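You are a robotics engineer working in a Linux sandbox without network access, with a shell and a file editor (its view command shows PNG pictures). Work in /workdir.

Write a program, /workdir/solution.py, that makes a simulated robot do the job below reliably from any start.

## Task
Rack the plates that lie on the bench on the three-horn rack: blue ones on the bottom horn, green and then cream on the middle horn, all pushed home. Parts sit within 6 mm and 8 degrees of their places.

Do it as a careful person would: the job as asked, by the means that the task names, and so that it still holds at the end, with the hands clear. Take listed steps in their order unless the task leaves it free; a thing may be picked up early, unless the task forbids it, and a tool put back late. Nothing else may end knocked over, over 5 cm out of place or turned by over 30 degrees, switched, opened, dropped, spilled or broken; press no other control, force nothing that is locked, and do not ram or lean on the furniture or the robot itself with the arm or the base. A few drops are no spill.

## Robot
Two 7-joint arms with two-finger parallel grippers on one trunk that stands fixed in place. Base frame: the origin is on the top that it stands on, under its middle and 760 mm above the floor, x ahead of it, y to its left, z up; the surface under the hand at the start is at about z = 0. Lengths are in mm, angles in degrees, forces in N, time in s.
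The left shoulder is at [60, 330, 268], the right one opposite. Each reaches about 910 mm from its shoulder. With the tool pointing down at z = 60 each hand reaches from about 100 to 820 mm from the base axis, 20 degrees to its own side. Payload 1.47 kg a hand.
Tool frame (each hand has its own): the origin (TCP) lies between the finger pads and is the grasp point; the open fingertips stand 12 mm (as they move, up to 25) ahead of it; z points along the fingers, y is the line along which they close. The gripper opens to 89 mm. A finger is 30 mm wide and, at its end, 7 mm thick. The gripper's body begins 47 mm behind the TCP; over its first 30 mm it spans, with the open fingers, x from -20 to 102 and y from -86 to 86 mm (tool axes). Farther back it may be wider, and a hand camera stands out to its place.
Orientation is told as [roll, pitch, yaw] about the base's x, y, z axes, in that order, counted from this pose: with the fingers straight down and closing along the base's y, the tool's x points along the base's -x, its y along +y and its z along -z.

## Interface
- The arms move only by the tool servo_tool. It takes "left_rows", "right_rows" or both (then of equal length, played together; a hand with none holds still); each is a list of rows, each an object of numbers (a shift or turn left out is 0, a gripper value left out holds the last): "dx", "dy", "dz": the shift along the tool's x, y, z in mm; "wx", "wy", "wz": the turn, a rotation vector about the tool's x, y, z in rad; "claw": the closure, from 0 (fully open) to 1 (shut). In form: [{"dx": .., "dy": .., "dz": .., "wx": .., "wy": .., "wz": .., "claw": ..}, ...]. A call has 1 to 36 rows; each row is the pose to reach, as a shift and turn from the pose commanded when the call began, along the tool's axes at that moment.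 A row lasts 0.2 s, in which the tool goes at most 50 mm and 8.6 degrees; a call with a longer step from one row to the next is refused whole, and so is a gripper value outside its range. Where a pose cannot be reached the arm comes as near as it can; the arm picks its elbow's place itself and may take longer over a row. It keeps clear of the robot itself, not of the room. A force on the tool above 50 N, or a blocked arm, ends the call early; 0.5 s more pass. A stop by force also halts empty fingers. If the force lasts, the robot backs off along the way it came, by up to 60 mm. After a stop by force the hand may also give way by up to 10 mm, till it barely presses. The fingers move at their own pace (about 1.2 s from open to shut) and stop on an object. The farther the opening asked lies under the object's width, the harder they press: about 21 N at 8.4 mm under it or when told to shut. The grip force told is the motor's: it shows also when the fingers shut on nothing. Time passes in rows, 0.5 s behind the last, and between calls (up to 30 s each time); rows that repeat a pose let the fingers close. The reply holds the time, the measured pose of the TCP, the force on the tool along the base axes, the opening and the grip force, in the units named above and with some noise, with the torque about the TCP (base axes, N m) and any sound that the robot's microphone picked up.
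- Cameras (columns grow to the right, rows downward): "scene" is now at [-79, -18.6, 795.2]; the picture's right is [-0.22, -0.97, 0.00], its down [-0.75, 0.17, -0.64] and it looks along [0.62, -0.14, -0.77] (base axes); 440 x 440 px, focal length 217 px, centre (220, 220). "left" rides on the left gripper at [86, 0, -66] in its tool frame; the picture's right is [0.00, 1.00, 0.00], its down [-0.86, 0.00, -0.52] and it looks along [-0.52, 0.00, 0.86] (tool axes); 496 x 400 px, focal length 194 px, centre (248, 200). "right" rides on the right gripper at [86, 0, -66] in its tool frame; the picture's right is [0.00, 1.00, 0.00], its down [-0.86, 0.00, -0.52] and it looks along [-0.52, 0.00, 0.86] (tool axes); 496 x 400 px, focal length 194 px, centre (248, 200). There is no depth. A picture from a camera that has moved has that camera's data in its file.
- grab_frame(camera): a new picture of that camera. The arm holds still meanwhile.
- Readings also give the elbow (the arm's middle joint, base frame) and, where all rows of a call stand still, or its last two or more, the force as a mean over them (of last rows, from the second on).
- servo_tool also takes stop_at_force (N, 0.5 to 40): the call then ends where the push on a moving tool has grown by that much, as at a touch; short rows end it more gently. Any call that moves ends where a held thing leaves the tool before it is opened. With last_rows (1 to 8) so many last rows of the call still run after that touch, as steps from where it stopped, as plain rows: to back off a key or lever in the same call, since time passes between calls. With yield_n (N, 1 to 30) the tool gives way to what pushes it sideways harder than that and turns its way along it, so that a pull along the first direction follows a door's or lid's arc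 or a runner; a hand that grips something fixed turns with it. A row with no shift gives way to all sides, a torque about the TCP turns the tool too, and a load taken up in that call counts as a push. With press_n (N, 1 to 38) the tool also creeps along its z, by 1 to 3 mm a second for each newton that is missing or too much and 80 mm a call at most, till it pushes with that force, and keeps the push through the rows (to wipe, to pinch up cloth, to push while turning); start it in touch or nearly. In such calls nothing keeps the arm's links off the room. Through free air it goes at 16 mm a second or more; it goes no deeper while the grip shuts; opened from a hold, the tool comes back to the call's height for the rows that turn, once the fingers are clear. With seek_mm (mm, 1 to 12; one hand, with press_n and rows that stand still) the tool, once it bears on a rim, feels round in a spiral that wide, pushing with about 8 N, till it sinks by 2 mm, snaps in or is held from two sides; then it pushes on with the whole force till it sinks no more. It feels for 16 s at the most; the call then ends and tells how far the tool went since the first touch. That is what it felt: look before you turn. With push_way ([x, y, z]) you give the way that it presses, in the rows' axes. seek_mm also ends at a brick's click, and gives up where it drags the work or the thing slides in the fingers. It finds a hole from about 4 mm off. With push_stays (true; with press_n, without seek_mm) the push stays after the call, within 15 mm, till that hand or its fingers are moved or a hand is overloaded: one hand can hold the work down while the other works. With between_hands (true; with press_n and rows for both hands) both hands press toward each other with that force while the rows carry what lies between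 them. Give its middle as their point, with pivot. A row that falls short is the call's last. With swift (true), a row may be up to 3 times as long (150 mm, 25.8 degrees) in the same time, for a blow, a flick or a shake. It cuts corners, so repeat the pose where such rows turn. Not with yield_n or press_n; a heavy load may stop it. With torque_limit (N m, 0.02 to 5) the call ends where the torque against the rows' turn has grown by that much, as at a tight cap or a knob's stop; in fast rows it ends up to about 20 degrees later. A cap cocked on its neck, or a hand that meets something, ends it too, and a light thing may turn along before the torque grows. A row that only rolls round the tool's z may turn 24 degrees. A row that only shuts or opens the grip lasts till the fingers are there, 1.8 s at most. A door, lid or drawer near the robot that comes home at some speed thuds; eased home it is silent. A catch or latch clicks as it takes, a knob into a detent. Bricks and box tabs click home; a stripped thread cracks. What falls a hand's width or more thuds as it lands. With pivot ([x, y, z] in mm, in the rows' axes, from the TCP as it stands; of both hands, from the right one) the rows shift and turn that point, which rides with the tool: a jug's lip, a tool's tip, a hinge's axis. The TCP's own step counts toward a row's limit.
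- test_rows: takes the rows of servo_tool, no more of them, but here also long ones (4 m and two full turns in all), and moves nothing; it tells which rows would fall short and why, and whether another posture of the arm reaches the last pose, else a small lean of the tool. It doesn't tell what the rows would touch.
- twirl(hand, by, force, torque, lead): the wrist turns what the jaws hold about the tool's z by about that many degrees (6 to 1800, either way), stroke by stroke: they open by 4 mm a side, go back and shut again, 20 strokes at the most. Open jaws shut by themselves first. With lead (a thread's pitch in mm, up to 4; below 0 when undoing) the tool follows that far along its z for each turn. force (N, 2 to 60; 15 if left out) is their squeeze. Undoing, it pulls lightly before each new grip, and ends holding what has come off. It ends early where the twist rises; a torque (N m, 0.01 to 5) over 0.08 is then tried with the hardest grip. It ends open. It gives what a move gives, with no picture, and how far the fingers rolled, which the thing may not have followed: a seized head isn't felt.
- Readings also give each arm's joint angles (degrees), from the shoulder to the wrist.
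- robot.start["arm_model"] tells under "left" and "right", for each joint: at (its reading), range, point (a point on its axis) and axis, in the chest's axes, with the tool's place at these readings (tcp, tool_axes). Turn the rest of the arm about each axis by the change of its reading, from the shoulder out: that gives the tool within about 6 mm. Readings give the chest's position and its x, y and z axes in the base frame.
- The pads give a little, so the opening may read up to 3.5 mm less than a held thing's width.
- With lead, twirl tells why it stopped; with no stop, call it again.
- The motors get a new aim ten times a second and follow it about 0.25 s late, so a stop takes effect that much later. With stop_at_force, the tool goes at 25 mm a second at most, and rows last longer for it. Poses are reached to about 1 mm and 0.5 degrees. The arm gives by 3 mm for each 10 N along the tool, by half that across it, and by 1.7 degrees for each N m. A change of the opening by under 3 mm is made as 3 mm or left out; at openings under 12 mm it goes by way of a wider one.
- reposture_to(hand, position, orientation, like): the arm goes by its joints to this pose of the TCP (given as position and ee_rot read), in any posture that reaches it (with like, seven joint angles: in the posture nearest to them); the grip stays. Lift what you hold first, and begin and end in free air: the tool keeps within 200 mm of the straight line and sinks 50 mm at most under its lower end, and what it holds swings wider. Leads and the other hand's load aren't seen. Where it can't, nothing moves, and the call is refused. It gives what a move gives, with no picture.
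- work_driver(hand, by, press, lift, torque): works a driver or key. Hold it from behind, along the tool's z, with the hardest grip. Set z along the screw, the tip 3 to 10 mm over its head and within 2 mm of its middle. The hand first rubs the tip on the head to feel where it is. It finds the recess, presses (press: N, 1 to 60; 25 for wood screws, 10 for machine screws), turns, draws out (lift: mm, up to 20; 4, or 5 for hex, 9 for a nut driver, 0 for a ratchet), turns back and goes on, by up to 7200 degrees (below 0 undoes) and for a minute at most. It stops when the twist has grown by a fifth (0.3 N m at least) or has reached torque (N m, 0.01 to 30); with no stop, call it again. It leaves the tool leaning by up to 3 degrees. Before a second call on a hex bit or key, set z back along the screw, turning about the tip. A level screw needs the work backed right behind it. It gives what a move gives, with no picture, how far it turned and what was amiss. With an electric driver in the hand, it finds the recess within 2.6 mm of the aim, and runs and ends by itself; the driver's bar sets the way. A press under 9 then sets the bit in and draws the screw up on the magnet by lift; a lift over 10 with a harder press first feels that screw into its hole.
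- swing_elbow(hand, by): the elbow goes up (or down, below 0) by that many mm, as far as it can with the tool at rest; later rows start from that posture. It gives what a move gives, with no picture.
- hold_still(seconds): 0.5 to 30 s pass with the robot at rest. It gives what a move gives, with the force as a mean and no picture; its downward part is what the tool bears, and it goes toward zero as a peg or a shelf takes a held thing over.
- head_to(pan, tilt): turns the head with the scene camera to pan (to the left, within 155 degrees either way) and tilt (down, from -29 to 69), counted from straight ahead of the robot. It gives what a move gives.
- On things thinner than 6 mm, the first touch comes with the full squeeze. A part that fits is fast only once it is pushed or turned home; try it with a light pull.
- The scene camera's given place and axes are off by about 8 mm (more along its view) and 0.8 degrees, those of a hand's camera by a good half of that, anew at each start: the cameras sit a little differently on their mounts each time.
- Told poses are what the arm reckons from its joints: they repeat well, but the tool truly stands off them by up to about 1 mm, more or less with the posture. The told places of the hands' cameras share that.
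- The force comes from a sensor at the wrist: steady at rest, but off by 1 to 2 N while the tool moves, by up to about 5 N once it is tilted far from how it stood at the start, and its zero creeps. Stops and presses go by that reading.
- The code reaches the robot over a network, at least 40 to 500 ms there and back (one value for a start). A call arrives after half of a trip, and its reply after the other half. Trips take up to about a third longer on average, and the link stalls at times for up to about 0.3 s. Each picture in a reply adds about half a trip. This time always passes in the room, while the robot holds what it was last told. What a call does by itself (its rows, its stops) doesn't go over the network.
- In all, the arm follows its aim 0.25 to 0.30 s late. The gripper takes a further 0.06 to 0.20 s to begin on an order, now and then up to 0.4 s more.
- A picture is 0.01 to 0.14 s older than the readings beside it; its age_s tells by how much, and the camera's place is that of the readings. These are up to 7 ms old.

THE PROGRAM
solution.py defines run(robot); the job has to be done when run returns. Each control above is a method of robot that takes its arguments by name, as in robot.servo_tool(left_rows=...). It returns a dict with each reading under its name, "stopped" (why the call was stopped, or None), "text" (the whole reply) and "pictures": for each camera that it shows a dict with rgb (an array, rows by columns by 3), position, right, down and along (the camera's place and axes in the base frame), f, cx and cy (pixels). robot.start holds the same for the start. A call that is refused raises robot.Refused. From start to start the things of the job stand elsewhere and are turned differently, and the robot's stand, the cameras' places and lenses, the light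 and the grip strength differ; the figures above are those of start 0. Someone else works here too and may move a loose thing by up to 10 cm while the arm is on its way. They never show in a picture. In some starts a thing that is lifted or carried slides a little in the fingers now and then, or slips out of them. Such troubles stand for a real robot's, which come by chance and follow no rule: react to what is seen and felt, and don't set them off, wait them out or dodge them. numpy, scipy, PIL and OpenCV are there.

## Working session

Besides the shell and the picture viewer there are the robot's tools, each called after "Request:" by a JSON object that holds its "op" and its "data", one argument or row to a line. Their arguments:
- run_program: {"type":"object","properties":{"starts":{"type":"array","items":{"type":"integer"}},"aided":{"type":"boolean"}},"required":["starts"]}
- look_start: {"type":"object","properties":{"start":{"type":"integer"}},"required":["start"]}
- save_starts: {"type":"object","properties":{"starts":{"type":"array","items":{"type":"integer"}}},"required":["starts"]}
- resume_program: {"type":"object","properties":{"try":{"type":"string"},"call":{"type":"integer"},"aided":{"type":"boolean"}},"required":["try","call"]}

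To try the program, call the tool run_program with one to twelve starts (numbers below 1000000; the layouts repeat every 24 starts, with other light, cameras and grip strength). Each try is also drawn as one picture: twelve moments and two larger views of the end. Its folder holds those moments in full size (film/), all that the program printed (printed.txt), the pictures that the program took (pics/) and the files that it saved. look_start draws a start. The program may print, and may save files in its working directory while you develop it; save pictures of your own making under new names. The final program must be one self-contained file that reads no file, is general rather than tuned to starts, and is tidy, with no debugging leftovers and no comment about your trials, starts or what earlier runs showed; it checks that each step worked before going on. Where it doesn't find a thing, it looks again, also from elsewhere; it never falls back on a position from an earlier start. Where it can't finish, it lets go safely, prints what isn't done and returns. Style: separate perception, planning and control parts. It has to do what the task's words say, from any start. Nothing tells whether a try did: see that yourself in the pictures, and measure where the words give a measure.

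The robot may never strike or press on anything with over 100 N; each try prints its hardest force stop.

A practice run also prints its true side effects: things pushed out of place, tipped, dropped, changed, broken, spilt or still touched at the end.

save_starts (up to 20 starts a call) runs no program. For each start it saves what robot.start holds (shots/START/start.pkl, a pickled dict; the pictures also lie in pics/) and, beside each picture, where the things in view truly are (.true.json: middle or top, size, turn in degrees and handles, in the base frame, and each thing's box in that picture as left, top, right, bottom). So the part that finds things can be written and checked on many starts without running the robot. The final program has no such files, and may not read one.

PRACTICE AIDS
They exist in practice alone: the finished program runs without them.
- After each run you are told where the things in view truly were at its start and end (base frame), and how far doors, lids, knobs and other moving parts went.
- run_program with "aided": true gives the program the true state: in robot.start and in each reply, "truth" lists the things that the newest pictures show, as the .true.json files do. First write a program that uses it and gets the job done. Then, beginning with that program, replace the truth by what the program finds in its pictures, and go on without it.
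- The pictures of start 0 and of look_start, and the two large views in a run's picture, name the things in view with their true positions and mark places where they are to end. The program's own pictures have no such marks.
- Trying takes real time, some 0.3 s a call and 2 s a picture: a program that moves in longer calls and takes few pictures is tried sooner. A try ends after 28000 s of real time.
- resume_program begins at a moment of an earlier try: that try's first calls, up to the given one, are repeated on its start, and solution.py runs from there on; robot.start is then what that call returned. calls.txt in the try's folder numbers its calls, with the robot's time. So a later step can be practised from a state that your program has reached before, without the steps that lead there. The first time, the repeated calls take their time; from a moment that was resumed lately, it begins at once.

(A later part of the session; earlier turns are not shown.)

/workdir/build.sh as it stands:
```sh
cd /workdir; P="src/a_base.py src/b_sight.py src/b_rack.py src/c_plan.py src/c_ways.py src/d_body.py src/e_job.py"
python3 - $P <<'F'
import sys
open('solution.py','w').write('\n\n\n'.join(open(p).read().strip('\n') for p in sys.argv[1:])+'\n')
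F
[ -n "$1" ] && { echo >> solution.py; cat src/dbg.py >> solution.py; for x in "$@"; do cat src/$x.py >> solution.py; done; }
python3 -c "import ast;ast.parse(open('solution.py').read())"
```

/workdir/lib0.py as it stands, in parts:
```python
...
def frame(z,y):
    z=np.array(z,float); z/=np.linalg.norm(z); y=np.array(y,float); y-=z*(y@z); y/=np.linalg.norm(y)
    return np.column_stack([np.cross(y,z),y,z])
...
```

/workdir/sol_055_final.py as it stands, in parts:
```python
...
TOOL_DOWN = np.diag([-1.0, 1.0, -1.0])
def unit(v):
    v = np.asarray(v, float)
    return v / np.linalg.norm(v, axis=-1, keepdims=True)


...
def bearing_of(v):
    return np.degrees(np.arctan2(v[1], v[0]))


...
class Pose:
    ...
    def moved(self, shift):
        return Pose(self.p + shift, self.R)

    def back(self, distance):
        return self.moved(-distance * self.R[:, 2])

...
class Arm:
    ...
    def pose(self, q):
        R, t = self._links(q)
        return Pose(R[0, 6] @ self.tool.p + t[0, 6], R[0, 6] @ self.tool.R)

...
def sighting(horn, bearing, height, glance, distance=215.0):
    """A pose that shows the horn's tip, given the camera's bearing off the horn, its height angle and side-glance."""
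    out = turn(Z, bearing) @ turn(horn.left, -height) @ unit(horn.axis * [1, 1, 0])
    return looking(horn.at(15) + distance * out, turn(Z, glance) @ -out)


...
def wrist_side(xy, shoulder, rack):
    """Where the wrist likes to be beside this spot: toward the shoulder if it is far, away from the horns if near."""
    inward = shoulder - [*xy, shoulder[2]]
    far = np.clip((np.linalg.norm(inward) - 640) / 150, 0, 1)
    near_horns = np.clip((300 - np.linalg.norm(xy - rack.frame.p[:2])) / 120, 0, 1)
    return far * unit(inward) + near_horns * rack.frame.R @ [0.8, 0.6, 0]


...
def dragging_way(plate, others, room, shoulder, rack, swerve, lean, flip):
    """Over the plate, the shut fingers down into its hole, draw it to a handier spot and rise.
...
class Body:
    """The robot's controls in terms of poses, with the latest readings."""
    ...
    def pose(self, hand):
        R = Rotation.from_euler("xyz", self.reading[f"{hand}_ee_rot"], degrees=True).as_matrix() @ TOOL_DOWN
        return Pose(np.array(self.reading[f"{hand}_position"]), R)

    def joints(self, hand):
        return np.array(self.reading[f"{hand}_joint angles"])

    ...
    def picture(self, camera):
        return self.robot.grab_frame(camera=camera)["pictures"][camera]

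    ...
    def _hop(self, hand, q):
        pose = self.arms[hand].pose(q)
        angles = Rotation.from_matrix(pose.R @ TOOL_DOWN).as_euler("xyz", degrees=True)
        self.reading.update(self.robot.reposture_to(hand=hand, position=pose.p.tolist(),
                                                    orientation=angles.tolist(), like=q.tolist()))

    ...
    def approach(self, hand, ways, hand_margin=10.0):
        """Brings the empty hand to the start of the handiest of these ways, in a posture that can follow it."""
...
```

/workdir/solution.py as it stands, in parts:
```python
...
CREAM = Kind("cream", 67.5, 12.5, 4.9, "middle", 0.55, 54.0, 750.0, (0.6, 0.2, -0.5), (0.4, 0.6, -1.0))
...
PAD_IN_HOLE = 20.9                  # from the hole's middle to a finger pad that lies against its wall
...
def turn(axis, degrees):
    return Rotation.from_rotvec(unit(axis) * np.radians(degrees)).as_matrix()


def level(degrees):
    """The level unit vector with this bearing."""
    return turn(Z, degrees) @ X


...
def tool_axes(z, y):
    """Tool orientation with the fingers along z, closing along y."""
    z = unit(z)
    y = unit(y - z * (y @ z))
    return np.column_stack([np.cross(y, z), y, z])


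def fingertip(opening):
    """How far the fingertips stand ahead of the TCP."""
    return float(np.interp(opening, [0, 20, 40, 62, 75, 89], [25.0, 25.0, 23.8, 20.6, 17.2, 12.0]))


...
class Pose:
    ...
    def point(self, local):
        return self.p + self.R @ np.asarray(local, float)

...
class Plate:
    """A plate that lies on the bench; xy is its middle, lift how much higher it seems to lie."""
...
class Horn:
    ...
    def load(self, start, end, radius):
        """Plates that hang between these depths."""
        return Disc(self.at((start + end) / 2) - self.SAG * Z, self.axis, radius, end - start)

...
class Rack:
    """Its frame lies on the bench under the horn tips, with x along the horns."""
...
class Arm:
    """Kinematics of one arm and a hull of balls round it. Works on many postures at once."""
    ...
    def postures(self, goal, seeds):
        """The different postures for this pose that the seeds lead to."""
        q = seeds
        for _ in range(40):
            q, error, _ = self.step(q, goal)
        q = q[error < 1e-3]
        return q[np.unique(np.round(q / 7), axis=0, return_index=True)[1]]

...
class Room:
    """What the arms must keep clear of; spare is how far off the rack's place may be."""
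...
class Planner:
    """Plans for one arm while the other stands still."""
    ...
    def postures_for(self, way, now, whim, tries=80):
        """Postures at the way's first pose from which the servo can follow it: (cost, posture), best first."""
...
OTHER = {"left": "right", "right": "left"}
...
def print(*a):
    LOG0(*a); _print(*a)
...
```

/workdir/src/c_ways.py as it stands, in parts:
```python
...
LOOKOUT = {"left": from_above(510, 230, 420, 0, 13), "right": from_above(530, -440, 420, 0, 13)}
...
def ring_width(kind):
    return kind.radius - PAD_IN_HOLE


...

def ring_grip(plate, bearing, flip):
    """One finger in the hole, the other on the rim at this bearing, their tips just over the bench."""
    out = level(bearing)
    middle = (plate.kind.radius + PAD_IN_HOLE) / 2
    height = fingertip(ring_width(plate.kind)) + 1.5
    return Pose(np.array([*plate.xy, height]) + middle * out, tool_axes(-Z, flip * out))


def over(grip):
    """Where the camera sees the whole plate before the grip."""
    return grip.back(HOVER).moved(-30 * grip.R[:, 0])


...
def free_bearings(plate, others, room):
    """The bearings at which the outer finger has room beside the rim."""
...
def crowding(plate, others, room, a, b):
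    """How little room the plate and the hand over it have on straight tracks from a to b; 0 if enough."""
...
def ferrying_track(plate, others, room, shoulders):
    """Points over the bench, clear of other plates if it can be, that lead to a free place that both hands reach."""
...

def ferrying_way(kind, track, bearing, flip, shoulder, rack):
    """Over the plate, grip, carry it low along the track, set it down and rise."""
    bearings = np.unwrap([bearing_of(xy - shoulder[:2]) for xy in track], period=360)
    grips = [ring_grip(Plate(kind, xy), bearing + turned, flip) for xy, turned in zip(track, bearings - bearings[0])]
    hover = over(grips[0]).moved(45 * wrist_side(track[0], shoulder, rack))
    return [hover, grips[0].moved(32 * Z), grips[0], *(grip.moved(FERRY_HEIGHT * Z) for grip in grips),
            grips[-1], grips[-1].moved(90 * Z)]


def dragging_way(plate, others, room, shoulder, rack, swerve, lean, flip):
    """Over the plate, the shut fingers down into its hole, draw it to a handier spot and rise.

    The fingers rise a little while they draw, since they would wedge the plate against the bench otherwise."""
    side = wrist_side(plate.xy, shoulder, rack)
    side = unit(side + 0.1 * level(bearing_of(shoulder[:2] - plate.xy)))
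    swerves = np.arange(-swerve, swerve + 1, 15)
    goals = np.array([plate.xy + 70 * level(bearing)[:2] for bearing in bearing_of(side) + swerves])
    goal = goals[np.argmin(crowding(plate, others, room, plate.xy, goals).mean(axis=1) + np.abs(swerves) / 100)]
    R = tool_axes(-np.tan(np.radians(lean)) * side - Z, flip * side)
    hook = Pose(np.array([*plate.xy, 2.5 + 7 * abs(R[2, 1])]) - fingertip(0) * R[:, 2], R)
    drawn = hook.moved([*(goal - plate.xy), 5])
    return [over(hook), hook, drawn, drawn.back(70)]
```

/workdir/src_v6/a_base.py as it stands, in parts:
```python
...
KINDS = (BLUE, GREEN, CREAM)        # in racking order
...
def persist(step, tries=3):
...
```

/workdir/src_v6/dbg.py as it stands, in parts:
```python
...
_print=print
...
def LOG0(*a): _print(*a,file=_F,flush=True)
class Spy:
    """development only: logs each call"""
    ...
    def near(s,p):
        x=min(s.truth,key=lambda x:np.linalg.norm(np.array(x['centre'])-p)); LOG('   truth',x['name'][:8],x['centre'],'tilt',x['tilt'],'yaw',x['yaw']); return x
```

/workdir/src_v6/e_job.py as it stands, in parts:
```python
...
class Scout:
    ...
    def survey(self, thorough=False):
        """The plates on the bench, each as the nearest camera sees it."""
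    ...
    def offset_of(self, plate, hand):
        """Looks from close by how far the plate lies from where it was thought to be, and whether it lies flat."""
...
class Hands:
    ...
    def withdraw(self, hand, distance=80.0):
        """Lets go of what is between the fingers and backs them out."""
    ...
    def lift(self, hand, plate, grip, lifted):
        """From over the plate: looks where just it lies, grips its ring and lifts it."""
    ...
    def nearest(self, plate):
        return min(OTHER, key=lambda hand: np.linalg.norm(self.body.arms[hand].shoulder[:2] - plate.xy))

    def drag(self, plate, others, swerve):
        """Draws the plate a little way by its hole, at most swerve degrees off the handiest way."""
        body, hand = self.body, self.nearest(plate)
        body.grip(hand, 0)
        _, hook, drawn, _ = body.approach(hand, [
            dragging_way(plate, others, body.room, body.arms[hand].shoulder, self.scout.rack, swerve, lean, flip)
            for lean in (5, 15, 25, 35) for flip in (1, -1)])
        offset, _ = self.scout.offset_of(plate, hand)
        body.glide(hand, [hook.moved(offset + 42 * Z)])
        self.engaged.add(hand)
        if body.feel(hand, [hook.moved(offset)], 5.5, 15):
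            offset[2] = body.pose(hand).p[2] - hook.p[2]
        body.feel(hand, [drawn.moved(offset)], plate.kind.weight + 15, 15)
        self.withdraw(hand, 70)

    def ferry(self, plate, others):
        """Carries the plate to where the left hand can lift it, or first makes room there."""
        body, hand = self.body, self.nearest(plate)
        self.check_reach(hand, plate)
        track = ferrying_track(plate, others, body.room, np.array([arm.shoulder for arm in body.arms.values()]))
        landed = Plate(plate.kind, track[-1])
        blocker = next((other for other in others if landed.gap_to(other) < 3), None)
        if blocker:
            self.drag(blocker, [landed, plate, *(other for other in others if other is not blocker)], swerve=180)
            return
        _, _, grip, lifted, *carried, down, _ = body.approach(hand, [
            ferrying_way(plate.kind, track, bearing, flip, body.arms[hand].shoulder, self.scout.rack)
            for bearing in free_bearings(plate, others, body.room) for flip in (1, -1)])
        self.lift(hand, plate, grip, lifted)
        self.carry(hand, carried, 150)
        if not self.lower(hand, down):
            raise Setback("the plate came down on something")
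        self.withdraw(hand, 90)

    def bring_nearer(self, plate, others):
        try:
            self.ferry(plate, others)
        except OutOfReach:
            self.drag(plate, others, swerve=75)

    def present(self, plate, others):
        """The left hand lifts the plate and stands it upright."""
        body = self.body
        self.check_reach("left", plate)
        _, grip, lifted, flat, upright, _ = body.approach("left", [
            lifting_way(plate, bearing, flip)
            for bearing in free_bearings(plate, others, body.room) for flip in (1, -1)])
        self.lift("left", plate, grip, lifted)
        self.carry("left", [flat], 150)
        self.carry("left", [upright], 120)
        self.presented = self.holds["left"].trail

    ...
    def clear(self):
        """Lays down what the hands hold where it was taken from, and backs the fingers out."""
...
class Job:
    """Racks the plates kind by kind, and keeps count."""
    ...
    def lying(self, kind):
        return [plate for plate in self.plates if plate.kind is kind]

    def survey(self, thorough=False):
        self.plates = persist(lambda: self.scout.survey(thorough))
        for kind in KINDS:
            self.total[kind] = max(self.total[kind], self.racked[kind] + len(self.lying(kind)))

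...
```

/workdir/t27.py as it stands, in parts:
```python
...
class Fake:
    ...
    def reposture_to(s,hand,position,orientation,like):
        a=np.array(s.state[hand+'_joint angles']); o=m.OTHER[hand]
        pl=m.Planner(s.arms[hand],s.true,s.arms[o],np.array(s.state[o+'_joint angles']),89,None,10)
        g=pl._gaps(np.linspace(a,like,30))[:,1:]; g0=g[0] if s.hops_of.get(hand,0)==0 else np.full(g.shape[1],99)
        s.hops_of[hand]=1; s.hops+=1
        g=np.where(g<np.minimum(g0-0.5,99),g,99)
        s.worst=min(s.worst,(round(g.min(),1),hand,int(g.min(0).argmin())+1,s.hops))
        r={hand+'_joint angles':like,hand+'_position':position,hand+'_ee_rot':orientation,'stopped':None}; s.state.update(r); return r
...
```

View /tmp/m.png

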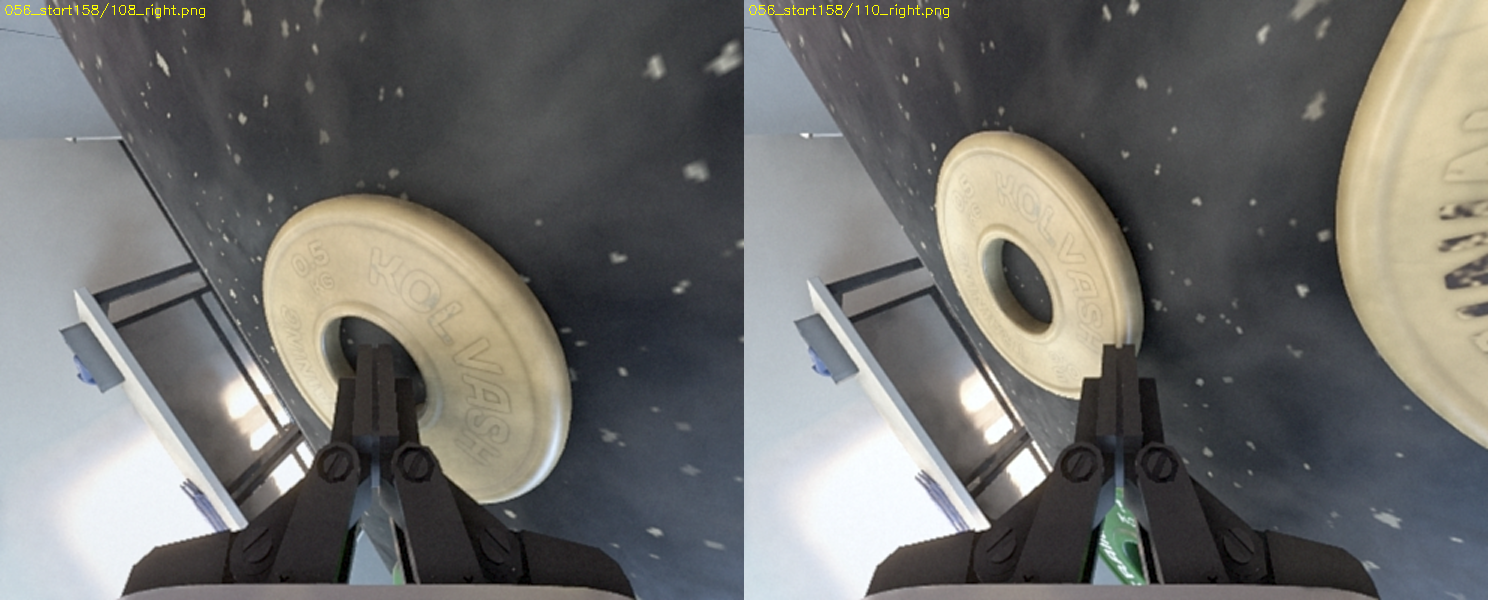

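```bash
cd /workdir && for f in runs/051*/calls.log; do grep -h -A4 "@@ hover right cream" $f | grep -B3 -A1 "stop_at_force': 19.9" | grep -v "^--" | cut -c1-200 | sed -e 's/T\[[^]]*\] //' -e 's/q\[[^]]*\] //' | head -5; grep "@@ survey" $f | tail -6 | cut -c1-100 | head -4; done 2>&1 | head -60
```

```text
@@ hover right cream [ 467.1 -676.4] True offset [0.9 0.1 0. ]
  #804 servo6 r t1550.9 p[477.8,-667.0,69.7] e[35.1,0.1,132.6] F[1.4,0.1,2.2] g0.0/22.8  
  #805 servo15 r t1555.5 p[479.3,-666.8,27.5] e[35.1,0.2,132.7] F[1.6,0.1,2.0] g0.0/23.1 {'stop_at_force': 5.5} 
  #806 servo24 r t1561.0 p[525.2,-625.9,34.7] e[35.5,0.0,131.9] F[-4.8,-5.4,7.8] g0.0/23.0 {'stop_at_force': 19.9} 
  #807 servo7 r t1563.4 p[560.1,-592.1,89.9] e[34.8,0.0,132.2] F[1.4,0.0,2.2] g0.0/22.3  
@@ survey False [('c', 675, -754)]
@@ survey False [('c', 660, -743)]
@@ survey False [('c', 642, -732)]
@@ survey False [('c', 463, -158)]
@@ hover right cream [ 678.6 -740. ] True offset [-0.9 -0.4  0. ]
  #881 servo6 r t1659.1 p[665.4,-733.0,69.3] e[-34.9,0.1,56.2] F[-1.1,0.2,1.6] g0.0/22.9  
  #882 servo15 r t1662.8 p[665.8,-732.5,26.8] e[-35.1,-0.4,56.2] F[-1.8,0.2,1.4] g0.0/22.6 {'stop_at_force': 5.5} 
  #883 servo24 r t1668.4 p[608.5,-695.7,35.5] e[-35.6,0.1,56.6] F[1.1,-1.6,5.1] g0.0/22.6 {'stop_at_force': 19.9} 
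  #884 servo7 r t1670.7 p[573.7,-672.1,89.2] e[-35.2,0.1,56.7] F[-1.2,0.4,1.1] g0.0/23.0  
@@ survey False [('c', 679, -740), ('c', 465, -160)]
@@ survey False [('c', 679, -740)]
@@ survey False [('c', 662, -730)]
@@ survey False [('c', 466, -159)]
@@ hover right cream [ 478.3 -702.4] True offset [0.7 1.2 0. ]
  #803 servo6 r t1469.1 p[487.3,-693.6,70.3] e[25.1,0.1,133.0] F[0.5,-2.7,-0.7] g0.0/22.3  
  #804 servo15 r t1472.8 p[486.9,-693.7,28.4] e[24.7,-0.1,133.1] F[0.0,-2.8,-0.3] g0.0/22.8 {'stop_at_force': 5.5} 
  #805 servo24 r t1478.3 p[534.4,-650.6,33.6] e[25.4,0.0,132.7] F[-4.2,-6.5,1.1] g0.0/22.5 {'stop_at_force': 19.9} 
  #806 servo7 r t1480.4 p[559.1,-626.1,96.9] e[24.9,0.0,133.1] F[0.4,-2.5,-0.7] g0.0/22.8  
@@ survey False [('c', 518, -665), ('c', 668, -710)]
@@ survey False [('c', 668, -711), ('c', 465, -161)]
@@ survey False [('c', 668, -710)]
@@ survey False [('c', 466, -160)]
@@ survey False [('c', 482, -688), ('c', 685, -719)]
@@ survey False [('c', 685, -719), ('c', 466, -160)]
@@ survey False [('c', 685, -719)]
@@ survey False [('c', 466, -159)]
@@ hover right cream [ 682.7 -729.8] True offset [-0.8  0.3  0. ]
  #841 servo6 r t1498.6 p[669.0,-723.4,69.2] e[-35.1,-0.1,57.4] F[-0.2,-1.4,0.5] g0.0/23.0  
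  #842 servo15 r t1502.2 p[669.3,-721.9,26.4] e[-34.9,0.1,57.1] F[-0.2,-1.4,0.5] g0.0/22.7 {'stop_at_force': 5.5} 
  #843 servo24 r t1507.7 p[613.3,-685.1,35.9] e[-35.4,0.1,56.9] F[1.9,-3.0,3.7] g0.0/23.1 {'stop_at_force': 19.9} 
  #844 servo7 r t1509.7 p[577.4,-661.9,89.2] e[-34.9,0.1,57.0] F[-0.1,-1.5,0.5] g0.0/23.2  
@@ survey False [('c', 683, -730), ('c', 468, -161)]
@@ survey False [('c', 683, -730)]
@@ survey False [('c', 667, -720)]
@@ survey False [('c', 466, -159)]
@@ survey False [('c', 452, -706), ('c', 639, -741)]
@@ survey False [('c', 639, -741), ('c', 439, -159)]
@@ survey False [('c', 639, -741)]
@@ survey False [('c', 464, -159)]
```

```bash
cd /workdir && cp -r src src_v7 && python3 - <<'E'
p='src/c_ways.py'; s=open(p).read()
old=s[s.index('def ring_grip('):s.index('def over(')]
new='''def ring_grip(plate, bearing, flip, lean=0.0):
    """One finger in the hole, the other on the rim at this bearing, their tips just over the bench.

    With a lean the fingers point toward the camera's side, and their lower corners take the ring."""
    out = level(bearing)
    R = tool_axes(-Z, flip * out) @ turn(Y, lean)
    middle = (plate.kind.radius + PAD_IN_HOLE) / 2
    tips = np.array([*plate.xy, 1.5 + 15 * R[2, 0]]) + middle * out + 18 * R[:, 2] * [1, 1, 0]
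    return Pose(tips - fingertip(ring_width(plate.kind)) * R[:, 2], R)


'''
s=s.replace(old,new)
s=s.replace('def ferrying_way(kind, track, bearing, flip, shoulder, rack):','def ferrying_way(kind, track, bearing, flip, lean, shoulder, rack):')
s=s.replace('''    grips = [ring_grip(Plate(kind, xy), bearing + turned, flip) for xy, turned in zip(track, bearings - bearings[0])]''',
'''    grips = [ring_grip(Plate(kind, xy), bearing + turned, flip, lean)
             for xy, turned in zip(track, bearings - bearings[0])]''')
open(p,'w').write(s)
E
sh build.sh; cat > t35.py <<'E'
import pickle,time,numpy as np
from solution import *
st=pickle.load(open('shots/10/start.pkl','rb'))
arms={h:Arm(st,h) for h in OTHER}
rng=np.random.default_rng(0)
def q_at(h,pose):
    return arms[h].postures(pose,np.array([[32,-12,-15,102,-7,78,18]] if h=='left' else [[0,-8,-13,98,2,78,-14.]],float))[0]
ql,qr=q_at('left',LOOKOUT['left']),q_at('right',LOOKOUT['right'])
sh=np.array([a.shoulder for a in arms.values()])
g=ring_grip(Plate(CREAM,np.array([600.,0])),90,1,30); print(g.p,g.R.round(2),[g.point([x,0,fingertip(ring_width(CREAM))]).round(1) for x in(-15,15)])
for rx,xy in ((378,(683,-755)),(428,(745,-736)),(428,(790,-790)),(428,(830,-800)),(378,(478,-702)),(378,(468,-677)),(378,(420,-690))):
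    rack=Rack([rx,-600]); room=Room(rack); pl=Plate(CREAM,np.array(xy,float))
    track=ferrying_track(pl,[],room,sh); row=[]
    for lean in (0,15,22,30,38):
        P=Planner(arms['right'],room,arms['left'],ql,89,rng,10.0); t=time.time()
        o=[(c[0][0],b,f) for b in free_bearings(pl,[],room) for f in(1,-1) for c in [P.postures_for(ferrying_way(CREAM,track,b,f,lean,sh[1],rack),qr,0)] if c]
        row.append('%d: %d ways %s %.1fs |'%(lean,len(o),np.round(min(o)).astype(int).tolist() if o else '',time.time()-t))
    print(xy,round(np.linalg.norm(xy-sh[1][:2])),*row)
E
python3 t35.py
```

```text
[602.42        44.2         28.78002022] [[-0.87  0.   -0.5 ]
 [ 0.    1.    0.  ]
 [ 0.5   0.   -0.87]] [array([604. ,  44.2,   1.5]), array([578. ,  44.2,  16.5])]
(683, -755) 754 0: 0 ways  1.1s | 15: 2 ways [107, 180, 1] 1.1s | 22: 0 ways  1.1s | 30: 1 ways [128, 150, 1] 1.2s | 38: 0 ways  1.2s |
(745, -736) 796 0: 0 ways  0.8s | 15: 0 ways  0.9s | 22: 0 ways  1.0s | 30: 0 ways  1.1s | 38: 0 ways  1.3s |
(790, -790) 863 0: 0 ways  0.8s | 15: 0 ways  0.8s | 22: 0 ways  1.0s | 30: 0 ways  1.0s | 38: 0 ways  1.1s |
(830, -800) 902 0: 0 ways  0.7s | 15: 0 ways  0.7s | 22: 0 ways  0.9s | 30: 0 ways  1.0s | 38: 0 ways  1.1s |
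(478, -702) 559 0: 1 ways [136, 330, -1] 1.2s | 15: 5 ways [78, 330, -1] 1.3s | 22: 3 ways [65, 90, 1] 1.2s | 30: 2 ways [26, 330, -1] 1.2s | 38: 3 ways [12, 330, -1] 1.3s |
(468, -677) 535 0: 0 ways  1.1s | 15: 1 ways [113, 60, 1] 1.4s | 22: 5 ways [45, 300, -1] 1.3s | 30: 3 ways [34, 330, -1] 1.3s | 38: 3 ways [13, 330, -1] 1.3s |
(420, -690) 509 0: 0 ways  0.8s | 15: 0 ways  1.2s | 22: 1 ways [142, 270, -1] 1.2s | 30: 1 ways [98, 300, -1] 1.2s | 38: 2 ways [26, 300, -1] 1.3s |
```

```bash
cd /workdir && cat > t36.py <<'E'
exec(open('t35.py').read().split('g=ring_grip')[0])
def sliding(pl,b,f,lean,side):
    g=ring_grip(pl,b,f,lean); d=g.moved(70*side+3*Z)
    return [over(g),g.moved(32*Z),g,d,d.back(70)]
for rx,xy in ((378,(683,-755)),(378,(669,-749)),(428,(745,-736)),(428,(790,-790)),(428,(830,-800)),(378,(478,-702)),(378,(420,-690))):
    rack=Rack([rx,-600]); room=Room(rack); pl=Plate(CREAM,np.array(xy,float))
    side=wrist_side(pl.xy,sh[1],rack); side=unit(side+0.1*level(bearing_of(sh[1][:2]-pl.xy))); row=[]
    P=Planner(arms['right'],room,arms['left'],ql,89,rng,10.0)
    for lean in (0,15,25,35):
        o=[(c[0][0],b,f) for b in free_bearings(pl,[],room) for f in(1,-1) for c in [P.postures_for(sliding(pl,b,f,lean,level(bearing_of(side))),qr,0)] if c]
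        row.append('%d: %d ways %s|'%(lean,len(o),np.round(min(o)).astype(int).tolist() if o else ''))
    P=Planner(arms['right'],room,arms['left'],ql,0,rng,10.0)
    row.append('HOOK '+str([(lean,int(min(o)) if o else None) for lean in (5,15,25,35) for o in [[c[0][0] for f in(1,-1) for c in [P.postures_for(dragging_way(pl,[],room,sh[1],rack,75,lean,f),qr,0)] if c]]]))
    print(xy,round(np.linalg.norm(xy-sh[1][:2])),round(bearing_of(side)),*row)
E
python3 t36.py
```

```text
(683, -755) 754 146 0: 0 ways | 15: 4 ways [40, 180, 1]| 25: 4 ways [22, 180, 1]| 35: 5 ways [17, 180, 1]| HOOK [(5, None), (15, 70), (25, 38), (35, 42)]
(669, -749) 739 145 0: 2 ways [92, 120, -1]| 15: 6 ways [31, 60, -1]| 25: 5 ways [20, 180, 1]| 35: 5 ways [16, 30, -1]| HOOK [(5, None), (15, 63), (25, 53), (35, 49)]
(745, -736) 796 149 0: 0 ways | 15: 0 ways | 25: 2 ways [92, 60, -1]| 35: 4 ways [44, 60, -1]| HOOK [(5, None), (15, None), (25, 113), (35, 70)]
(790, -790) 863 148 0: 0 ways | 15: 0 ways | 25: 0 ways | 35: 0 ways | HOOK [(5, None), (15, None), (25, None), (35, None)]
(830, -800) 902 149 0: 0 ways | 15: 0 ways | 25: 0 ways | 35: 0 ways | HOOK [(5, None), (15, None), (25, None), (35, None)]
(478, -702) 559 43 0: 0 ways | 15: 8 ways [50, 300, -1]| 25: 5 ways [26, 330, -1]| 35: 4 ways [11, 120, 1]| HOOK [(5, None), (15, 62), (25, 31), (35, 25)]
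(420, -690) 509 43 0: 0 ways | 15: 1 ways [106, 330, -1]| 25: 3 ways [78, 330, -1]| 35: 2 ways [26, 300, -1]| HOOK [(5, None), (15, None), (25, 95), (35, 45)]
```

```bash
cd /workdir && cp src_v7/c_ways.py /tmp/old_ways.py && python3 - <<'E'
p='src/c_ways.py'; s=open(p).read()
s=s.replace('def ferrying_way(kind, track, bearing, flip, lean, shoulder, rack):','def ferrying_way(kind, track, bearing, flip, shoulder, rack):')
s=s.replace('''    grips = [ring_grip(Plate(kind, xy), bearing + turned, flip, lean)
             for xy, turned in zip(track, bearings - bearings[0])]''','''    grips = [ring_grip(Plate(kind, xy), bearing + turned, flip) for xy, turned in zip(track, bearings - bearings[0])]''')
old=s[s.index('def dragging_way('):]
new='''def handy_side(xy, shoulder, rack):
    """The level direction in which a plate at this spot gets easier to reach."""
    return level(bearing_of(wrist_side(xy, shoulder, rack) + 0.1 * level(bearing_of(shoulder[:2] - xy))))


def drawn_aside(plate, others, room, side, swerve):
    """The plate a little farther to this side, or up to swerve degrees off it where there is more room."""
    swerves = np.arange(-swerve, swerve + 1, 15)
    goals = np.array([plate.xy + 70 * level(bearing)[:2] for bearing in bearing_of(side) + swerves])
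    costs = crowding(plate, others, room, plate.xy, goals).mean(axis=1) + np.abs(swerves) / 100
    return Plate(plate.kind, goals[costs.argmin()])


def sliding_way(plate, goal, bearing, flip, lean):
    """Over the plate, grip, ease it off the bench, draw it to the goal and back out."""
    grip, drawn = (ring_grip(each, bearing, flip, lean) for each in (plate, goal))
    return [over(grip), grip.moved(32 * Z), grip, grip.moved(3 * Z), drawn.moved(3 * Z), drawn.back(70)]


def dragging_way(plate, goal, side, lean, flip):
    """Over the plate, the shut fingers down into its hole, draw it to the goal and back out.

    The fingers rise a little while they draw, since they would wedge the plate against the bench otherwise."""
    R = tool_axes(-np.tan(np.radians(lean)) * side - Z, flip * side)
    hook = Pose(np.array([*plate.xy, 2.5 + 7 * abs(R[2, 1])]) - fingertip(0) * R[:, 2], R)
    drawn = hook.moved([*(goal.xy - plate.xy), 5])
    return [over(hook), hook, drawn, drawn.back(70)]
'''
s=s.replace(old,new)
open(p,'w').write(s)

p='src/e_job.py'; s=open(p).read()
old=s[s.index('    def drag(self'):s.index('        offset, _ = self.scout.offset_of(plate, hand)')]
new='''    def drag(self, plate, others, swerve):
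        """Draws the plate a little way by its hole, at most swerve degrees off the handiest way."""
        body, hand = self.body, self.nearest(plate)
        side = handy_side(plate.xy, body.arms[hand].shoulder, self.scout.rack)
        goal = drawn_aside(plate, others, body.room, side, swerve)
        body.grip(hand, 0)
        _, hook, drawn, _ = body.approach(hand, [
            dragging_way(plate, goal, side, lean, flip) for lean in (5, 15, 25, 35) for flip in (1, -1)])
'''
s=s.replace(old,new)
s=s.replace('''    def ferry(self, plate, others):''','''    def slide(self, plate, others):
        """Grips the plate's ring with a leaning hand, which reaches farther, and draws it to a handier spot."""
        body, hand = self.body, self.nearest(plate)
        side = handy_side(plate.xy, body.arms[hand].shoulder, self.scout.rack)
        goal = drawn_aside(plate, others, body.room, side, swerve=75)
        bearings = np.intersect1d(*(free_bearings(each, others, body.room) for each in (plate, goal)))
        _, _, grip, eased, drawn, _ = body.approach(hand, [
            sliding_way(plate, goal, bearing, flip, lean)
            for bearing in bearings for flip in (1, -1) for lean in (15, 25, 35)])
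        self.lift(hand, plate, grip, eased)
        body.feel(hand, [body.pose(hand).moved(drawn.p - eased.p)], plate.kind.weight + 15)
        self.withdraw(hand, 70)

    def ferry(self, plate, others):''')
old=s[s.index('    def bring_nearer('):s.index('    def present(')]
new='''    def bring_nearer(self, plate, others):
        for step in (self.ferry, self.slide):
            with suppress(OutOfReach):
                return step(plate, others)
        return self.drag(plate, others, swerve=75)

'''
s=s.replace(old,new)
open(p,'w').write(s)
E
grep -n "def level" -A4 src/a_base.py; grep -n "def bearing_of" -A3 src/a_base.py
cat > src/x_drag.py <<'E'

def run(robot):
    spy=Spy(robot); job=Job(spy)
    persist(job.scout.prepare)
    sh=job.body.arms['right'].shoulder[:2]
    for key in (lambda p:np.linalg.norm(p.xy-sh)*(p.xy[1]<-500), lambda p:-np.linalg.norm(p.xy-job.scout.rack.frame.p[:2]-[80,-100])):
        job.survey()
        plate=max(job.lying(KINDS[2]),key=key)
        others=[o for o in job.plates if o is not plate]
        LOG0('@@ DRAG',plate.xy)
        feel=job.body.feel
        def spied(hand,way,force,speed=25.0):
            r=feel(hand,way,force,speed); job.body.picture(hand); spy.near(plate.centre); return r
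        job.body.feel=spied
        try: job.hands.slide(plate,others)
        except Setback as e: print('SETBACK',e); job.hands.clear()
        job.body.feel=feel
    job.survey()
E
sh build.sh x_dev x_drag
```

```text
61:def level(degrees):
62-    """The level unit vector with this bearing."""
63-    return turn(Z, degrees) @ X
64-
65-
66:def bearing_of(v):
67-    return np.degrees(np.arctan2(v[1], v[0]))
68-
69-
```

Request:
{"op": "run_program", "data": {
  "starts": [158,154],
  "aided": true
}}

```text
start 158: the program ran to its end; ended at 157 s after 99 calls; force stops 0; side effects: none; picture: runs/057_start158/film.png
truly, at the start (base frame, mm): two-kilo weight plate middle [452.0, -37.0, 10.0], turned 94.0 degrees; two-kilo weight plate middle [468.0, -495.0, 10.0], turned 105.0 degrees; two-kilo weight plate middle [476.0, -259.0, 10.0], turned 96.0 degrees; one-kilo weight plate middle [461.0, 202.0, 8.0], turned 83.0 degrees; one-kilo weight plate middle [651.0, 177.0, 8.0], turned 89.0 degrees; one-kilo weight plate middle [690.0, -186.0, 8.0], turned 99.0 degrees; one-kilo weight plate middle [704.0, -551.0, 8.0], turned 87.0 degrees; half-kilo weight plate middle [489.0, -709.0, 6.0], turned 91.0 degrees; half-kilo weight plate middle [672.0, -4.0, 6.0], turned 88.0 degrees; half-kilo weight plate middle [681.0, -374.0, 6.0], turned 86.0 degrees; half-kilo weight plate middle [683.0, -755.0, 6.0], turned 90.0 degrees; one-and-a-half-kilo weight plate middle [248.0, -600.0, 601.0], turned 95.0 degrees; one-and-a-half-kilo weight plate middle [230.0, -600.0, 600.0], turned 92.0 degrees
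truly, at the end (base frame, mm): two-kilo weight plate middle [452.0, -37.0, 10.0], turned 94.0 degrees; two-kilo weight plate middle [468.0, -495.0, 10.0], turned 105.0 degrees; two-kilo weight plate middle [476.0, -259.0, 10.0], turned 96.0 degrees; one-kilo weight plate middle [461.0, 202.0, 8.0], turned 83.0 degrees; one-kilo weight plate middle [651.0, 177.0, 8.0], turned 89.0 degrees; one-kilo weight plate middle [690.0, -186.0, 8.0], turned 99.0 degrees; one-kilo weight plate middle [704.0, -551.0, 8.0], turned 87.0 degrees; half-kilo weight plate middle [489.0, -709.0, 6.0], turned 91.0 degrees; half-kilo weight plate middle [672.0, -4.0, 6.0], turned 88.0 degrees; half-kilo weight plate middle [681.0, -374.0, 6.0], turned 86.0 degrees; half-kilo weight plate middle [635.0, -705.0, 6.0], turned 89.0 degrees; one-and-a-half-kilo weight plate middle [248.0, -600.0, 601.0], turned 95.0 degrees; one-and-a-half-kilo weight plate middle [230.0, -600.0, 600.0], turned 92.0 degrees; five-kilo weight plate middle [234.0, -600.0, 145.0], turned 92.0 degrees
truly, parts that move: check scale tare button slides from 0 (shut) to 2 (open) mm: -0 at the start, -0 to -0 on the way, -0 at the end
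SETBACK the right arm has no free way

start 154: the program ran to its end; ended at 243 s after 189 calls; force stops 0; side effects: none; picture: runs/057_start154/film.png
truly, at the start (base frame, mm): two-kilo weight plate middle [506.0, -31.0, 10.0], turned 93.0 degrees; two-kilo weight plate middle [519.0, -489.0, 10.0], turned 99.0 degrees; two-kilo weight plate middle [524.0, -256.0, 10.0], turned 87.0 degrees; one-kilo weight plate middle [509.0, 181.0, 8.0], turned 88.0 degrees; one-kilo weight plate middle [728.0, 208.0, 8.0], turned 112.0 degrees; one-kilo weight plate middle [751.0, -185.0, 8.0], turned 89.0 degrees; one-kilo weight plate middle [733.0, -548.0, 8.0], turned 96.0 degrees; half-kilo weight plate middle [529.0, -696.0, 6.0], turned 95.0 degrees; half-kilo weight plate middle [719.0, -13.0, 6.0], turned 83.0 degrees; half-kilo weight plate middle [717.0, -355.0, 6.0], turned 93.0 degrees; half-kilo weight plate middle [745.0, -736.0, 6.0], turned 83.0 degrees; one-and-a-half-kilo weight plate middle [280.0, -600.0, 600.0], turned 92.0 degrees; one-and-a-half-kilo weight plate middle [298.0, -600.0, 601.0], turned 95.0 degrees; five-kilo weight plate middle [284.0, -600.0, 145.0], turned 92.0 degrees; loading pin middle [80.0, -875.0, 105.0], turned 110.0 degrees; check scale middle [440.0, -880.0, 9.0], turned 90.0 degrees
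truly, at the end (base frame, mm): two-kilo weight plate middle [506.0, -31.0, 10.0], turned 93.0 degrees; two-kilo weight plate middle [519.0, -489.0, 10.0], turned 99.0 degrees; two-kilo weight plate middle [524.0, -256.0, 10.0], turned 87.0 degrees; one-kilo weight plate middle [509.0, 181.0, 8.0], turned 88.0 degrees; one-kilo weight plate middle [728.0, 208.0, 8.0], turned 112.0 degrees; one-kilo weight plate middle [751.0, -185.0, 8.0], turned 89.0 degrees; one-kilo weight plate middle [733.0, -548.0, 8.0], turned 96.0 degrees; half-kilo weight plate middle [560.0, -649.0, 6.0], turned 92.0 degrees; half-kilo weight plate middle [719.0, -13.0, 6.0], turned 83.0 degrees; half-kilo weight plate middle [717.0, -355.0, 6.0], turned 93.0 degrees; half-kilo weight plate middle [688.0, -698.0, 6.0], turned 83.0 degrees; one-and-a-half-kilo weight plate middle [298.0, -600.0, 601.0], turned 95.0 degrees; one-and-a-half-kilo weight plate middle [280.0, -600.0, 600.0], turned 92.0 degrees; five-kilo weight plate middle [284.0, -600.0, 145.0], turned 92.0 degrees
truly, parts that move: check scale tare button slides from 0 (shut) to 2 (open) mm: -0 at the start, -0 to -0 on the way, -0 at the end
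Trying again: the right hand cannot look at the rack.
```

```bash
cd /workdir && for s in 158 154; do echo == $s; sed -n '/@@ DRAG/,$p' runs/057_start$s/calls.log | grep -v "repos \|grab_frame\|survey" | cut -c1-240 | sed -e 's/T\[[^]]*\] //' -e 's/q\[[^]]*\] //' | head -34; done; echo; sed -n '/#5[3-9] /,/Trying/p' runs/057_start154/calls.log | cut -c1-190 | sed -e 's/F\[[^]]*\] T\[[^]]*\] //' | head -40
```

```text
== 158
@@ DRAG [ 681.  -759.5]
  #81 servo2 r t128.5 p[668.0,-648.6,117.9] e[-0.2,34.9,119.8] F[-0.2,0.3,0.0] g62.9/0.1  
@@ hover right cream [ 681.  -759.5] True offset [-0.5  3.4  0. ]
  #83 servo6 r t131.3 p[717.4,-732.8,60.9] e[0.2,34.9,120.1] F[-0.2,0.3,0.3] g62.9/0.0  
  #84 servo11 r t134.4 p[718.1,-731.6,29.0] e[0.1,35.0,120.1] F[0.0,0.3,0.1] g62.9/0.0 {'stop_at_force': 5.5} 
   truth half-kil [683.0, -755.0, 6.0] tilt 0 yaw 90.0
  #86 servo2 r t136.9 p[718.4,-729.8,29.4] e[0.0,35.0,120.2] F[-0.3,3.3,0.7] g43.2/23.8  
  #87 servo1 r t138.0 p[716.0,-733.5,29.5] e[-0.1,34.9,119.9] F[0.5,1.6,-2.3] g42.7/23.3  
  #88 servo14 r t141.7 p[672.0,-679.8,29.8] e[-0.3,35.2,120.1] F[0.3,0.2,-4.0] g42.7/23.1 {'stop_at_force': 19.9} 
   truth half-kil [636.0, -705.0, 6.0] tilt 0 yaw 90.0
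  #90 servo2 r t144.0 p[672.0,-679.5,31.3] e[-0.2,35.2,119.6] F[0.1,0.2,0.3] g60.7/0.1  
  #91 servo7 r t146.3 p[651.0,-644.2,88.2] e[-0.2,35.2,119.6] F[0.2,0.4,-0.2] g60.7/0.2  
@@ DRAG [ 486.9 -711.7]
SETBACK the right arm has no free way
  #97 hold_ r t155.6 p[529.8,-440.2,420.2] e[0.0,12.8,179.9] F[-0.1,0.0,0.2] g60.7/0.0  
== 154
@@ DRAG [ 746.  -734.1]
  #145 servo2 r t194.8 p[666.1,-683.0,133.9] e[-0.1,25.2,119.8] F[0.2,0.2,0.3] g62.8/0.0  
@@ hover right cream [ 746.  -734.1] True offset [-1.1 -0.7  0. ]
  #147 servo6 r t196.9 p[704.9,-754.7,59.2] e[0.2,24.7,120.4] F[0.4,0.1,0.3] g62.8/0.0  
  #148 servo11 r t199.8 p[706.0,-755.3,29.0] e[0.1,24.8,119.9] F[0.1,0.3,0.4] g62.8/0.0 {'stop_at_force': 5.5} 
   truth half-kil [745.0, -736.0, 6.0] tilt 0 yaw 83.0
  #150 servo2 r t201.6 p[704.5,-756.4,30.1] e[-0.2,25.0,120.1] F[-3.4,0.7,1.0] g43.9/20.7  
  #151 servo1 r t202.4 p[704.5,-756.2,30.1] e[-0.2,25.1,119.8] F[-3.0,-0.5,-0.2] g43.9/20.3  
  #152 servo14 r t205.9 p[646.9,-718.7,30.8] e[0.2,25.4,119.6] F[2.5,-1.5,-0.4] g43.6/19.4 {'stop_at_force': 19.9} 
   truth half-kil [688.0, -698.0, 6.0] tilt 0 yaw 83.0
  #154 servo2 r t207.5 p[646.9,-718.7,30.8] e[0.2,24.9,119.7] F[0.3,0.1,0.3] g61.2/0.0  
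  #155 servo7 r t209.5 p[631.8,-692.5,94.2] e[0.1,25.0,119.6] F[0.2,0.1,0.1] g61.2/0.1  
@@ DRAG [ 529.3 -695. ]
  #164 servo2 r t225.6 p[535.6,-617.3,145.5] e[0.0,15.0,119.9] F[0.4,-0.1,0.4] g61.2/0.1  
@@ hover right cream [ 529.3 -695. ] True offset [-0.1  0.5  0. ]
  #166 servo6 r t227.8 p[566.3,-671.9,58.6] e[0.0,14.9,119.9] F[0.3,0.0,0.3] g61.2/0.0  
  #167 servo11 r t230.6 p[567.2,-671.3,27.8] e[0.0,15.1,120.3] F[0.3,0.1,0.4] g61.2/0.2 {'stop_at_force': 5.5} 
   truth half-kil [529.0, -696.0, 6.0] tilt 0 yaw 95.0
  #169 servo2 r t232.4 p[565.6,-671.7,28.9] e[0.3,15.1,119.7] F[-3.5,0.9,2.6] g48.4/21.3  
  #170 servo1 r t233.3 p[566.7,-671.3,29.1] e[0.4,15.1,120.2] F[-2.2,1.9,0.4] g48.0/20.6  
  #171 servo14 r t236.5 p[597.4,-623.2,31.7] e[0.3,15.3,120.5] F[2.2,6.1,2.4] g44.5/22.5 {'stop_at_force': 19.9} STOP row 13 (right hand): the force on the tool changed by as much as
   truth half-kil [560.0, -648.0, 6.0] tilt 0 yaw 92.0
  #173 servo2 r t238.6 p[597.5,-623.5,31.7] e[0.3,15.5,120.4] F[0.1,0.1,0.2] g62.0/0.1  
  #174 servo7 r t240.6 p[585.1,-612.4,97.4] e[-0.3,15.0,120.2] F[0.2,0.0,0.2] g62.0/0.1  

  #53 repos r t71.4 p[530.8,-428.2,434.5] e[-2.6,15.9,172.4] g88.8/0.1 q[-89,-24,58,97,29,82,-25]  
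  #54 repos r t72.4 p[530.2,-439.6,420.3] e[-0.1,13.0,179.9] g88.8/0.1 q[-97,-24,63,96,29,84,-34]  
  #55 hold_ r t73.5 p[530.0,-439.7,420.1] e[-0.1,13.0,179.8] g88.8/0.0 q[-97,-24,63,96,29,84,-34]  
  #56 grab_frame {'camera': 'right'}
  #57 repos r t77.8 p[498.8,-490.6,521.2] e[41.8,-23.1,-149.5] g88.8/0.2 q[-87,-32,61,94,-12,76,-62]  
  #58 repos r t79.5 p[449.1,-490.3,573.6] e[30.6,-56.7,-131.2] g88.8/0.0 q[-45,-12,46,90,-54,100,-75]  
  REFUSED reposture_to it found no way there; nothing moved
  REFUSED reposture_to it found no way there; nothing moved
  REFUSED reposture_to it found no way there; nothing moved
  REFUSED reposture_to it found no way there; nothing moved
  #59 repos r t82.3 p[495.9,-527.1,611.3] e[16.7,-71.2,-120.1] g88.8/0.0 q[-19,9,30,73,-79,115,-87]  
  REFUSED reposture_to it found no way there; nothing moved
  REFUSED reposture_to it found no way there; nothing moved
  REFUSED reposture_to it found no way there; nothing moved
  REFUSED reposture_to it found no way there; nothing moved
  REFUSED reposture_to it found no way there; nothing moved
Trying again: the right hand cannot look at the rack.
```

```bash
cd /workdir && python3 - <<'E'
import glob,re
tot=0;n=0
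for f in sorted(glob.glob('runs/0[3-5]*/calls.log')):
    L=open(f).read().split('\n'); tot+=sum(' repos ' in l for l in L)
    i=0
    while i<len(L):
        if 'REFUSED' in L[i]:
            j=i
            while 'REFUSED' in L[j]: j+=1
            prev=next((l for l in L[i::-1] if re.search(r'q\[',l)),''); nxt=next((l for l in L[j:] if ' repos ' in l),'')
            g=lambda l:(re.search(r'#\d+ \w+ (\w)',l).group(0),re.search(r'p\[[^]]*\]',l).group(0),re.search(r'q\[[^]]*\]',l).group(0)) if l else ''
            n+=1
            if n<40: print(f[5:17],j-i,L[i][23:45],*g(prev),'->',*g(nxt)[::2])
            i=j
        i+=1
print(tot,n)
E
```

```text
042_start101 5 it found no way there; #80 repos r p[543.6,-475.4,557.1] q[-1,17,16,61,-67,116,-84] -> #85 repos l q[18,-12,-3,102,-4,78,15]
054_start154 2 it found no way there; #57 repos r p[449.9,-491.3,573.4] q[-47,-12,48,90,-54,101,-75] -> #58 repos r q[-20,-3,32,88,-73,111,-82]
057_start154 4 it found no way there; #58 repos r p[449.1,-490.3,573.6] q[-45,-12,46,90,-54,100,-75] -> #59 repos r q[-19,9,30,73,-79,115,-87]
057_start154 5 it found no way there; #59 repos r p[495.9,-527.1,611.3] q[-19,9,30,73,-79,115,-87] -> #64 repos r q[-44,-6,38,80,-40,107,-71]
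057_start154 3 it found no way there; #112 repos r p[434.2,-492.1,577.6] q[-48,-15,46,90,-50,100,-78] -> #113 repos r q[-14,-5,24,88,-70,110,-84]
15523 5
```

```bash
cd /workdir && cat > src/x_ref.py <<'E'

def run(robot):
    b=Body(robot); arm=b.arms['right']; q0=b.joints('right'); _print('from',q0,b.pose('right').p)
    rack=Rack([436,-602]); b.room=Room(rack,12)
    home=b.pose('right')
    def hop(q,pose,like=True):
        ang=Rotation.from_matrix(pose.R @ TOOL_DOWN).as_euler("xyz", degrees=True)
        try:
            r=robot.reposture_to(hand='right',position=pose.p.tolist(),orientation=ang.tolist(),**({'like':q.tolist()} if like else {}))
            b.reading.update(r); ok='ok '+str(np.round(b.joints('right')).astype(int).tolist())
            try: b._hop('right',q0)
            except robot.Refused: ok+=' (back refused)'
        except robot.Refused as e: ok='REFUSED'
        return ok,ang
    for bearing,height,glance in ((72,-15,10),(55,-15,15),(72,-22,10),(72,-8,10),(55,-22,15)):
        pose=sighting(rack.horns['top'],bearing,height,glance,270)
        P=Planner(arm,b.room,b.arms['left'],b.joints('left'),89,b.rng,10.0)
        for c,q in P.postures_for([pose],q0,0)[:3]:
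            ok,ang=hop(q,arm.pose(q)); _print(bearing,height,np.round(q).astype(int).tolist(),ang,ok)
E
sh build.sh x_ref; grep -n "^5[6-9] " runs/057_start154/calls.txt
```

```text
56:56 73.6 s grab_frame
57:57 77.8 s reposture_to
58:58 79.5 s reposture_to
59:59 82.3 s reposture_to
```

Request:
{"op": "resume_program", "data": {
  "try": "057_start154",
  "call": 58
}}

```text
start 154: the program ran to its end; ended at 92 s after 18 calls; force stops 0; side effects: none; picture: runs/058_start154/film.png
truly, at the start (base frame, mm): two-kilo weight plate middle [506.0, -31.0, 10.0], turned 93.0 degrees; two-kilo weight plate middle [519.0, -489.0, 10.0], turned 99.0 degrees; two-kilo weight plate middle [524.0, -256.0, 10.0], turned 87.0 degrees; one-kilo weight plate middle [509.0, 181.0, 8.0], turned 88.0 degrees; one-kilo weight plate middle [728.0, 208.0, 8.0], turned 112.0 degrees; one-kilo weight plate middle [751.0, -185.0, 8.0], turned 89.0 degrees; one-kilo weight plate middle [733.0, -548.0, 8.0], turned 96.0 degrees; half-kilo weight plate middle [529.0, -696.0, 6.0], turned 95.0 degrees; half-kilo weight plate middle [719.0, -13.0, 6.0], turned 83.0 degrees; half-kilo weight plate middle [717.0, -355.0, 6.0], turned 93.0 degrees; half-kilo weight plate middle [745.0, -736.0, 6.0], turned 83.0 degrees; one-and-a-half-kilo weight plate middle [280.0, -600.0, 600.0], turned 92.0 degrees; one-and-a-half-kilo weight plate middle [298.0, -600.0, 601.0], turned 95.0 degrees; five-kilo weight plate middle [284.0, -600.0, 145.0], turned 92.0 degrees; loading pin middle [80.0, -875.0, 105.0], turned 110.0 degrees; check scale middle [440.0, -880.0, 9.0], turned 90.0 degrees
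truly, at the end (base frame, mm): two-kilo weight plate middle [506.0, -31.0, 10.0], turned 93.0 degrees; two-kilo weight plate middle [519.0, -489.0, 10.0], turned 99.0 degrees; two-kilo weight plate middle [524.0, -256.0, 10.0], turned 87.0 degrees; one-kilo weight plate middle [509.0, 181.0, 8.0], turned 88.0 degrees; one-kilo weight plate middle [728.0, 208.0, 8.0], turned 112.0 degrees; one-kilo weight plate middle [751.0, -185.0, 8.0], turned 89.0 degrees; one-kilo weight plate middle [733.0, -548.0, 8.0], turned 96.0 degrees; half-kilo weight plate middle [529.0, -696.0, 6.0], turned 95.0 degrees; half-kilo weight plate middle [719.0, -13.0, 6.0], turned 83.0 degrees; half-kilo weight plate middle [717.0, -355.0, 6.0], turned 93.0 degrees; half-kilo weight plate middle [745.0, -736.0, 6.0], turned 83.0 degrees; one-and-a-half-kilo weight plate middle [298.0, -600.0, 601.0], turned 95.0 degrees; one-and-a-half-kilo weight plate middle [280.0, -600.0, 600.0], turned 92.0 degrees
from [-45.4 -12.2  46.4  90.3 -53.8 100.3 -75.2] [ 449.1 -490.   573.8]
72 -15 [-5, 7, 31, 86, -94, 124, -89] [180. -89.  82.] REFUSED
72 -15 [-10, 7, 37, 86, -95, 125, -89] [-180.  -89.   82.] REFUSED
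72 -15 [0, 6, 26, 86, -93, 123, -89] [180. -89.  82.] REFUSED
55 -15 [7, 30, 15, 55, -104, 129, -99] [-180.  -89.   70.] REFUSED
55 -15 [6, 30, 18, 55, -105, 130, -99] [180. -89.  70.] REFUSED
55 -15 [13, 29, 5, 55, -98, 126, -98] [-180.  -89.   70.] REFUSED
72 -22 [-9, 5, 34, 95, -96, 124, -84] [-180.  -82.   82.] REFUSED
72 -22 [-11, 5, 37, 95, -96, 125, -84] [-180.  -82.   82.] REFUSED
72 -22 [-1, 5, 26, 95, -95, 124, -84] [-180.  -82.   82.] REFUSED
72 -8 [1, 9, 25, 74, -92, 124, -95] [ -0. -84. -98.] ok [0, 9, 27, 74, -92, 124, -95]
72 -8 [7, 9, 18, 74, -90, 123, -95] [ -0. -84. -98.] ok [9, 9, 16, 74, -90, 123, -95]
72 -8 [-10, 10, 39, 74, -94, 126, -95] [ -0. -84. -98.] ok [-10, 10, 39, 74, -94, 126, -95]
55 -22 [-3, 27, 28, 70, -110, 133, -93] [-180.  -82.   70.] REFUSED
55 -22 [-5, 27, 31, 70, -111, 134, -93] [-180.  -82.   70.] REFUSED
55 -22 [7, 25, 12, 69, -102, 129, -92] [180. -82.  70.] REFUSED
```

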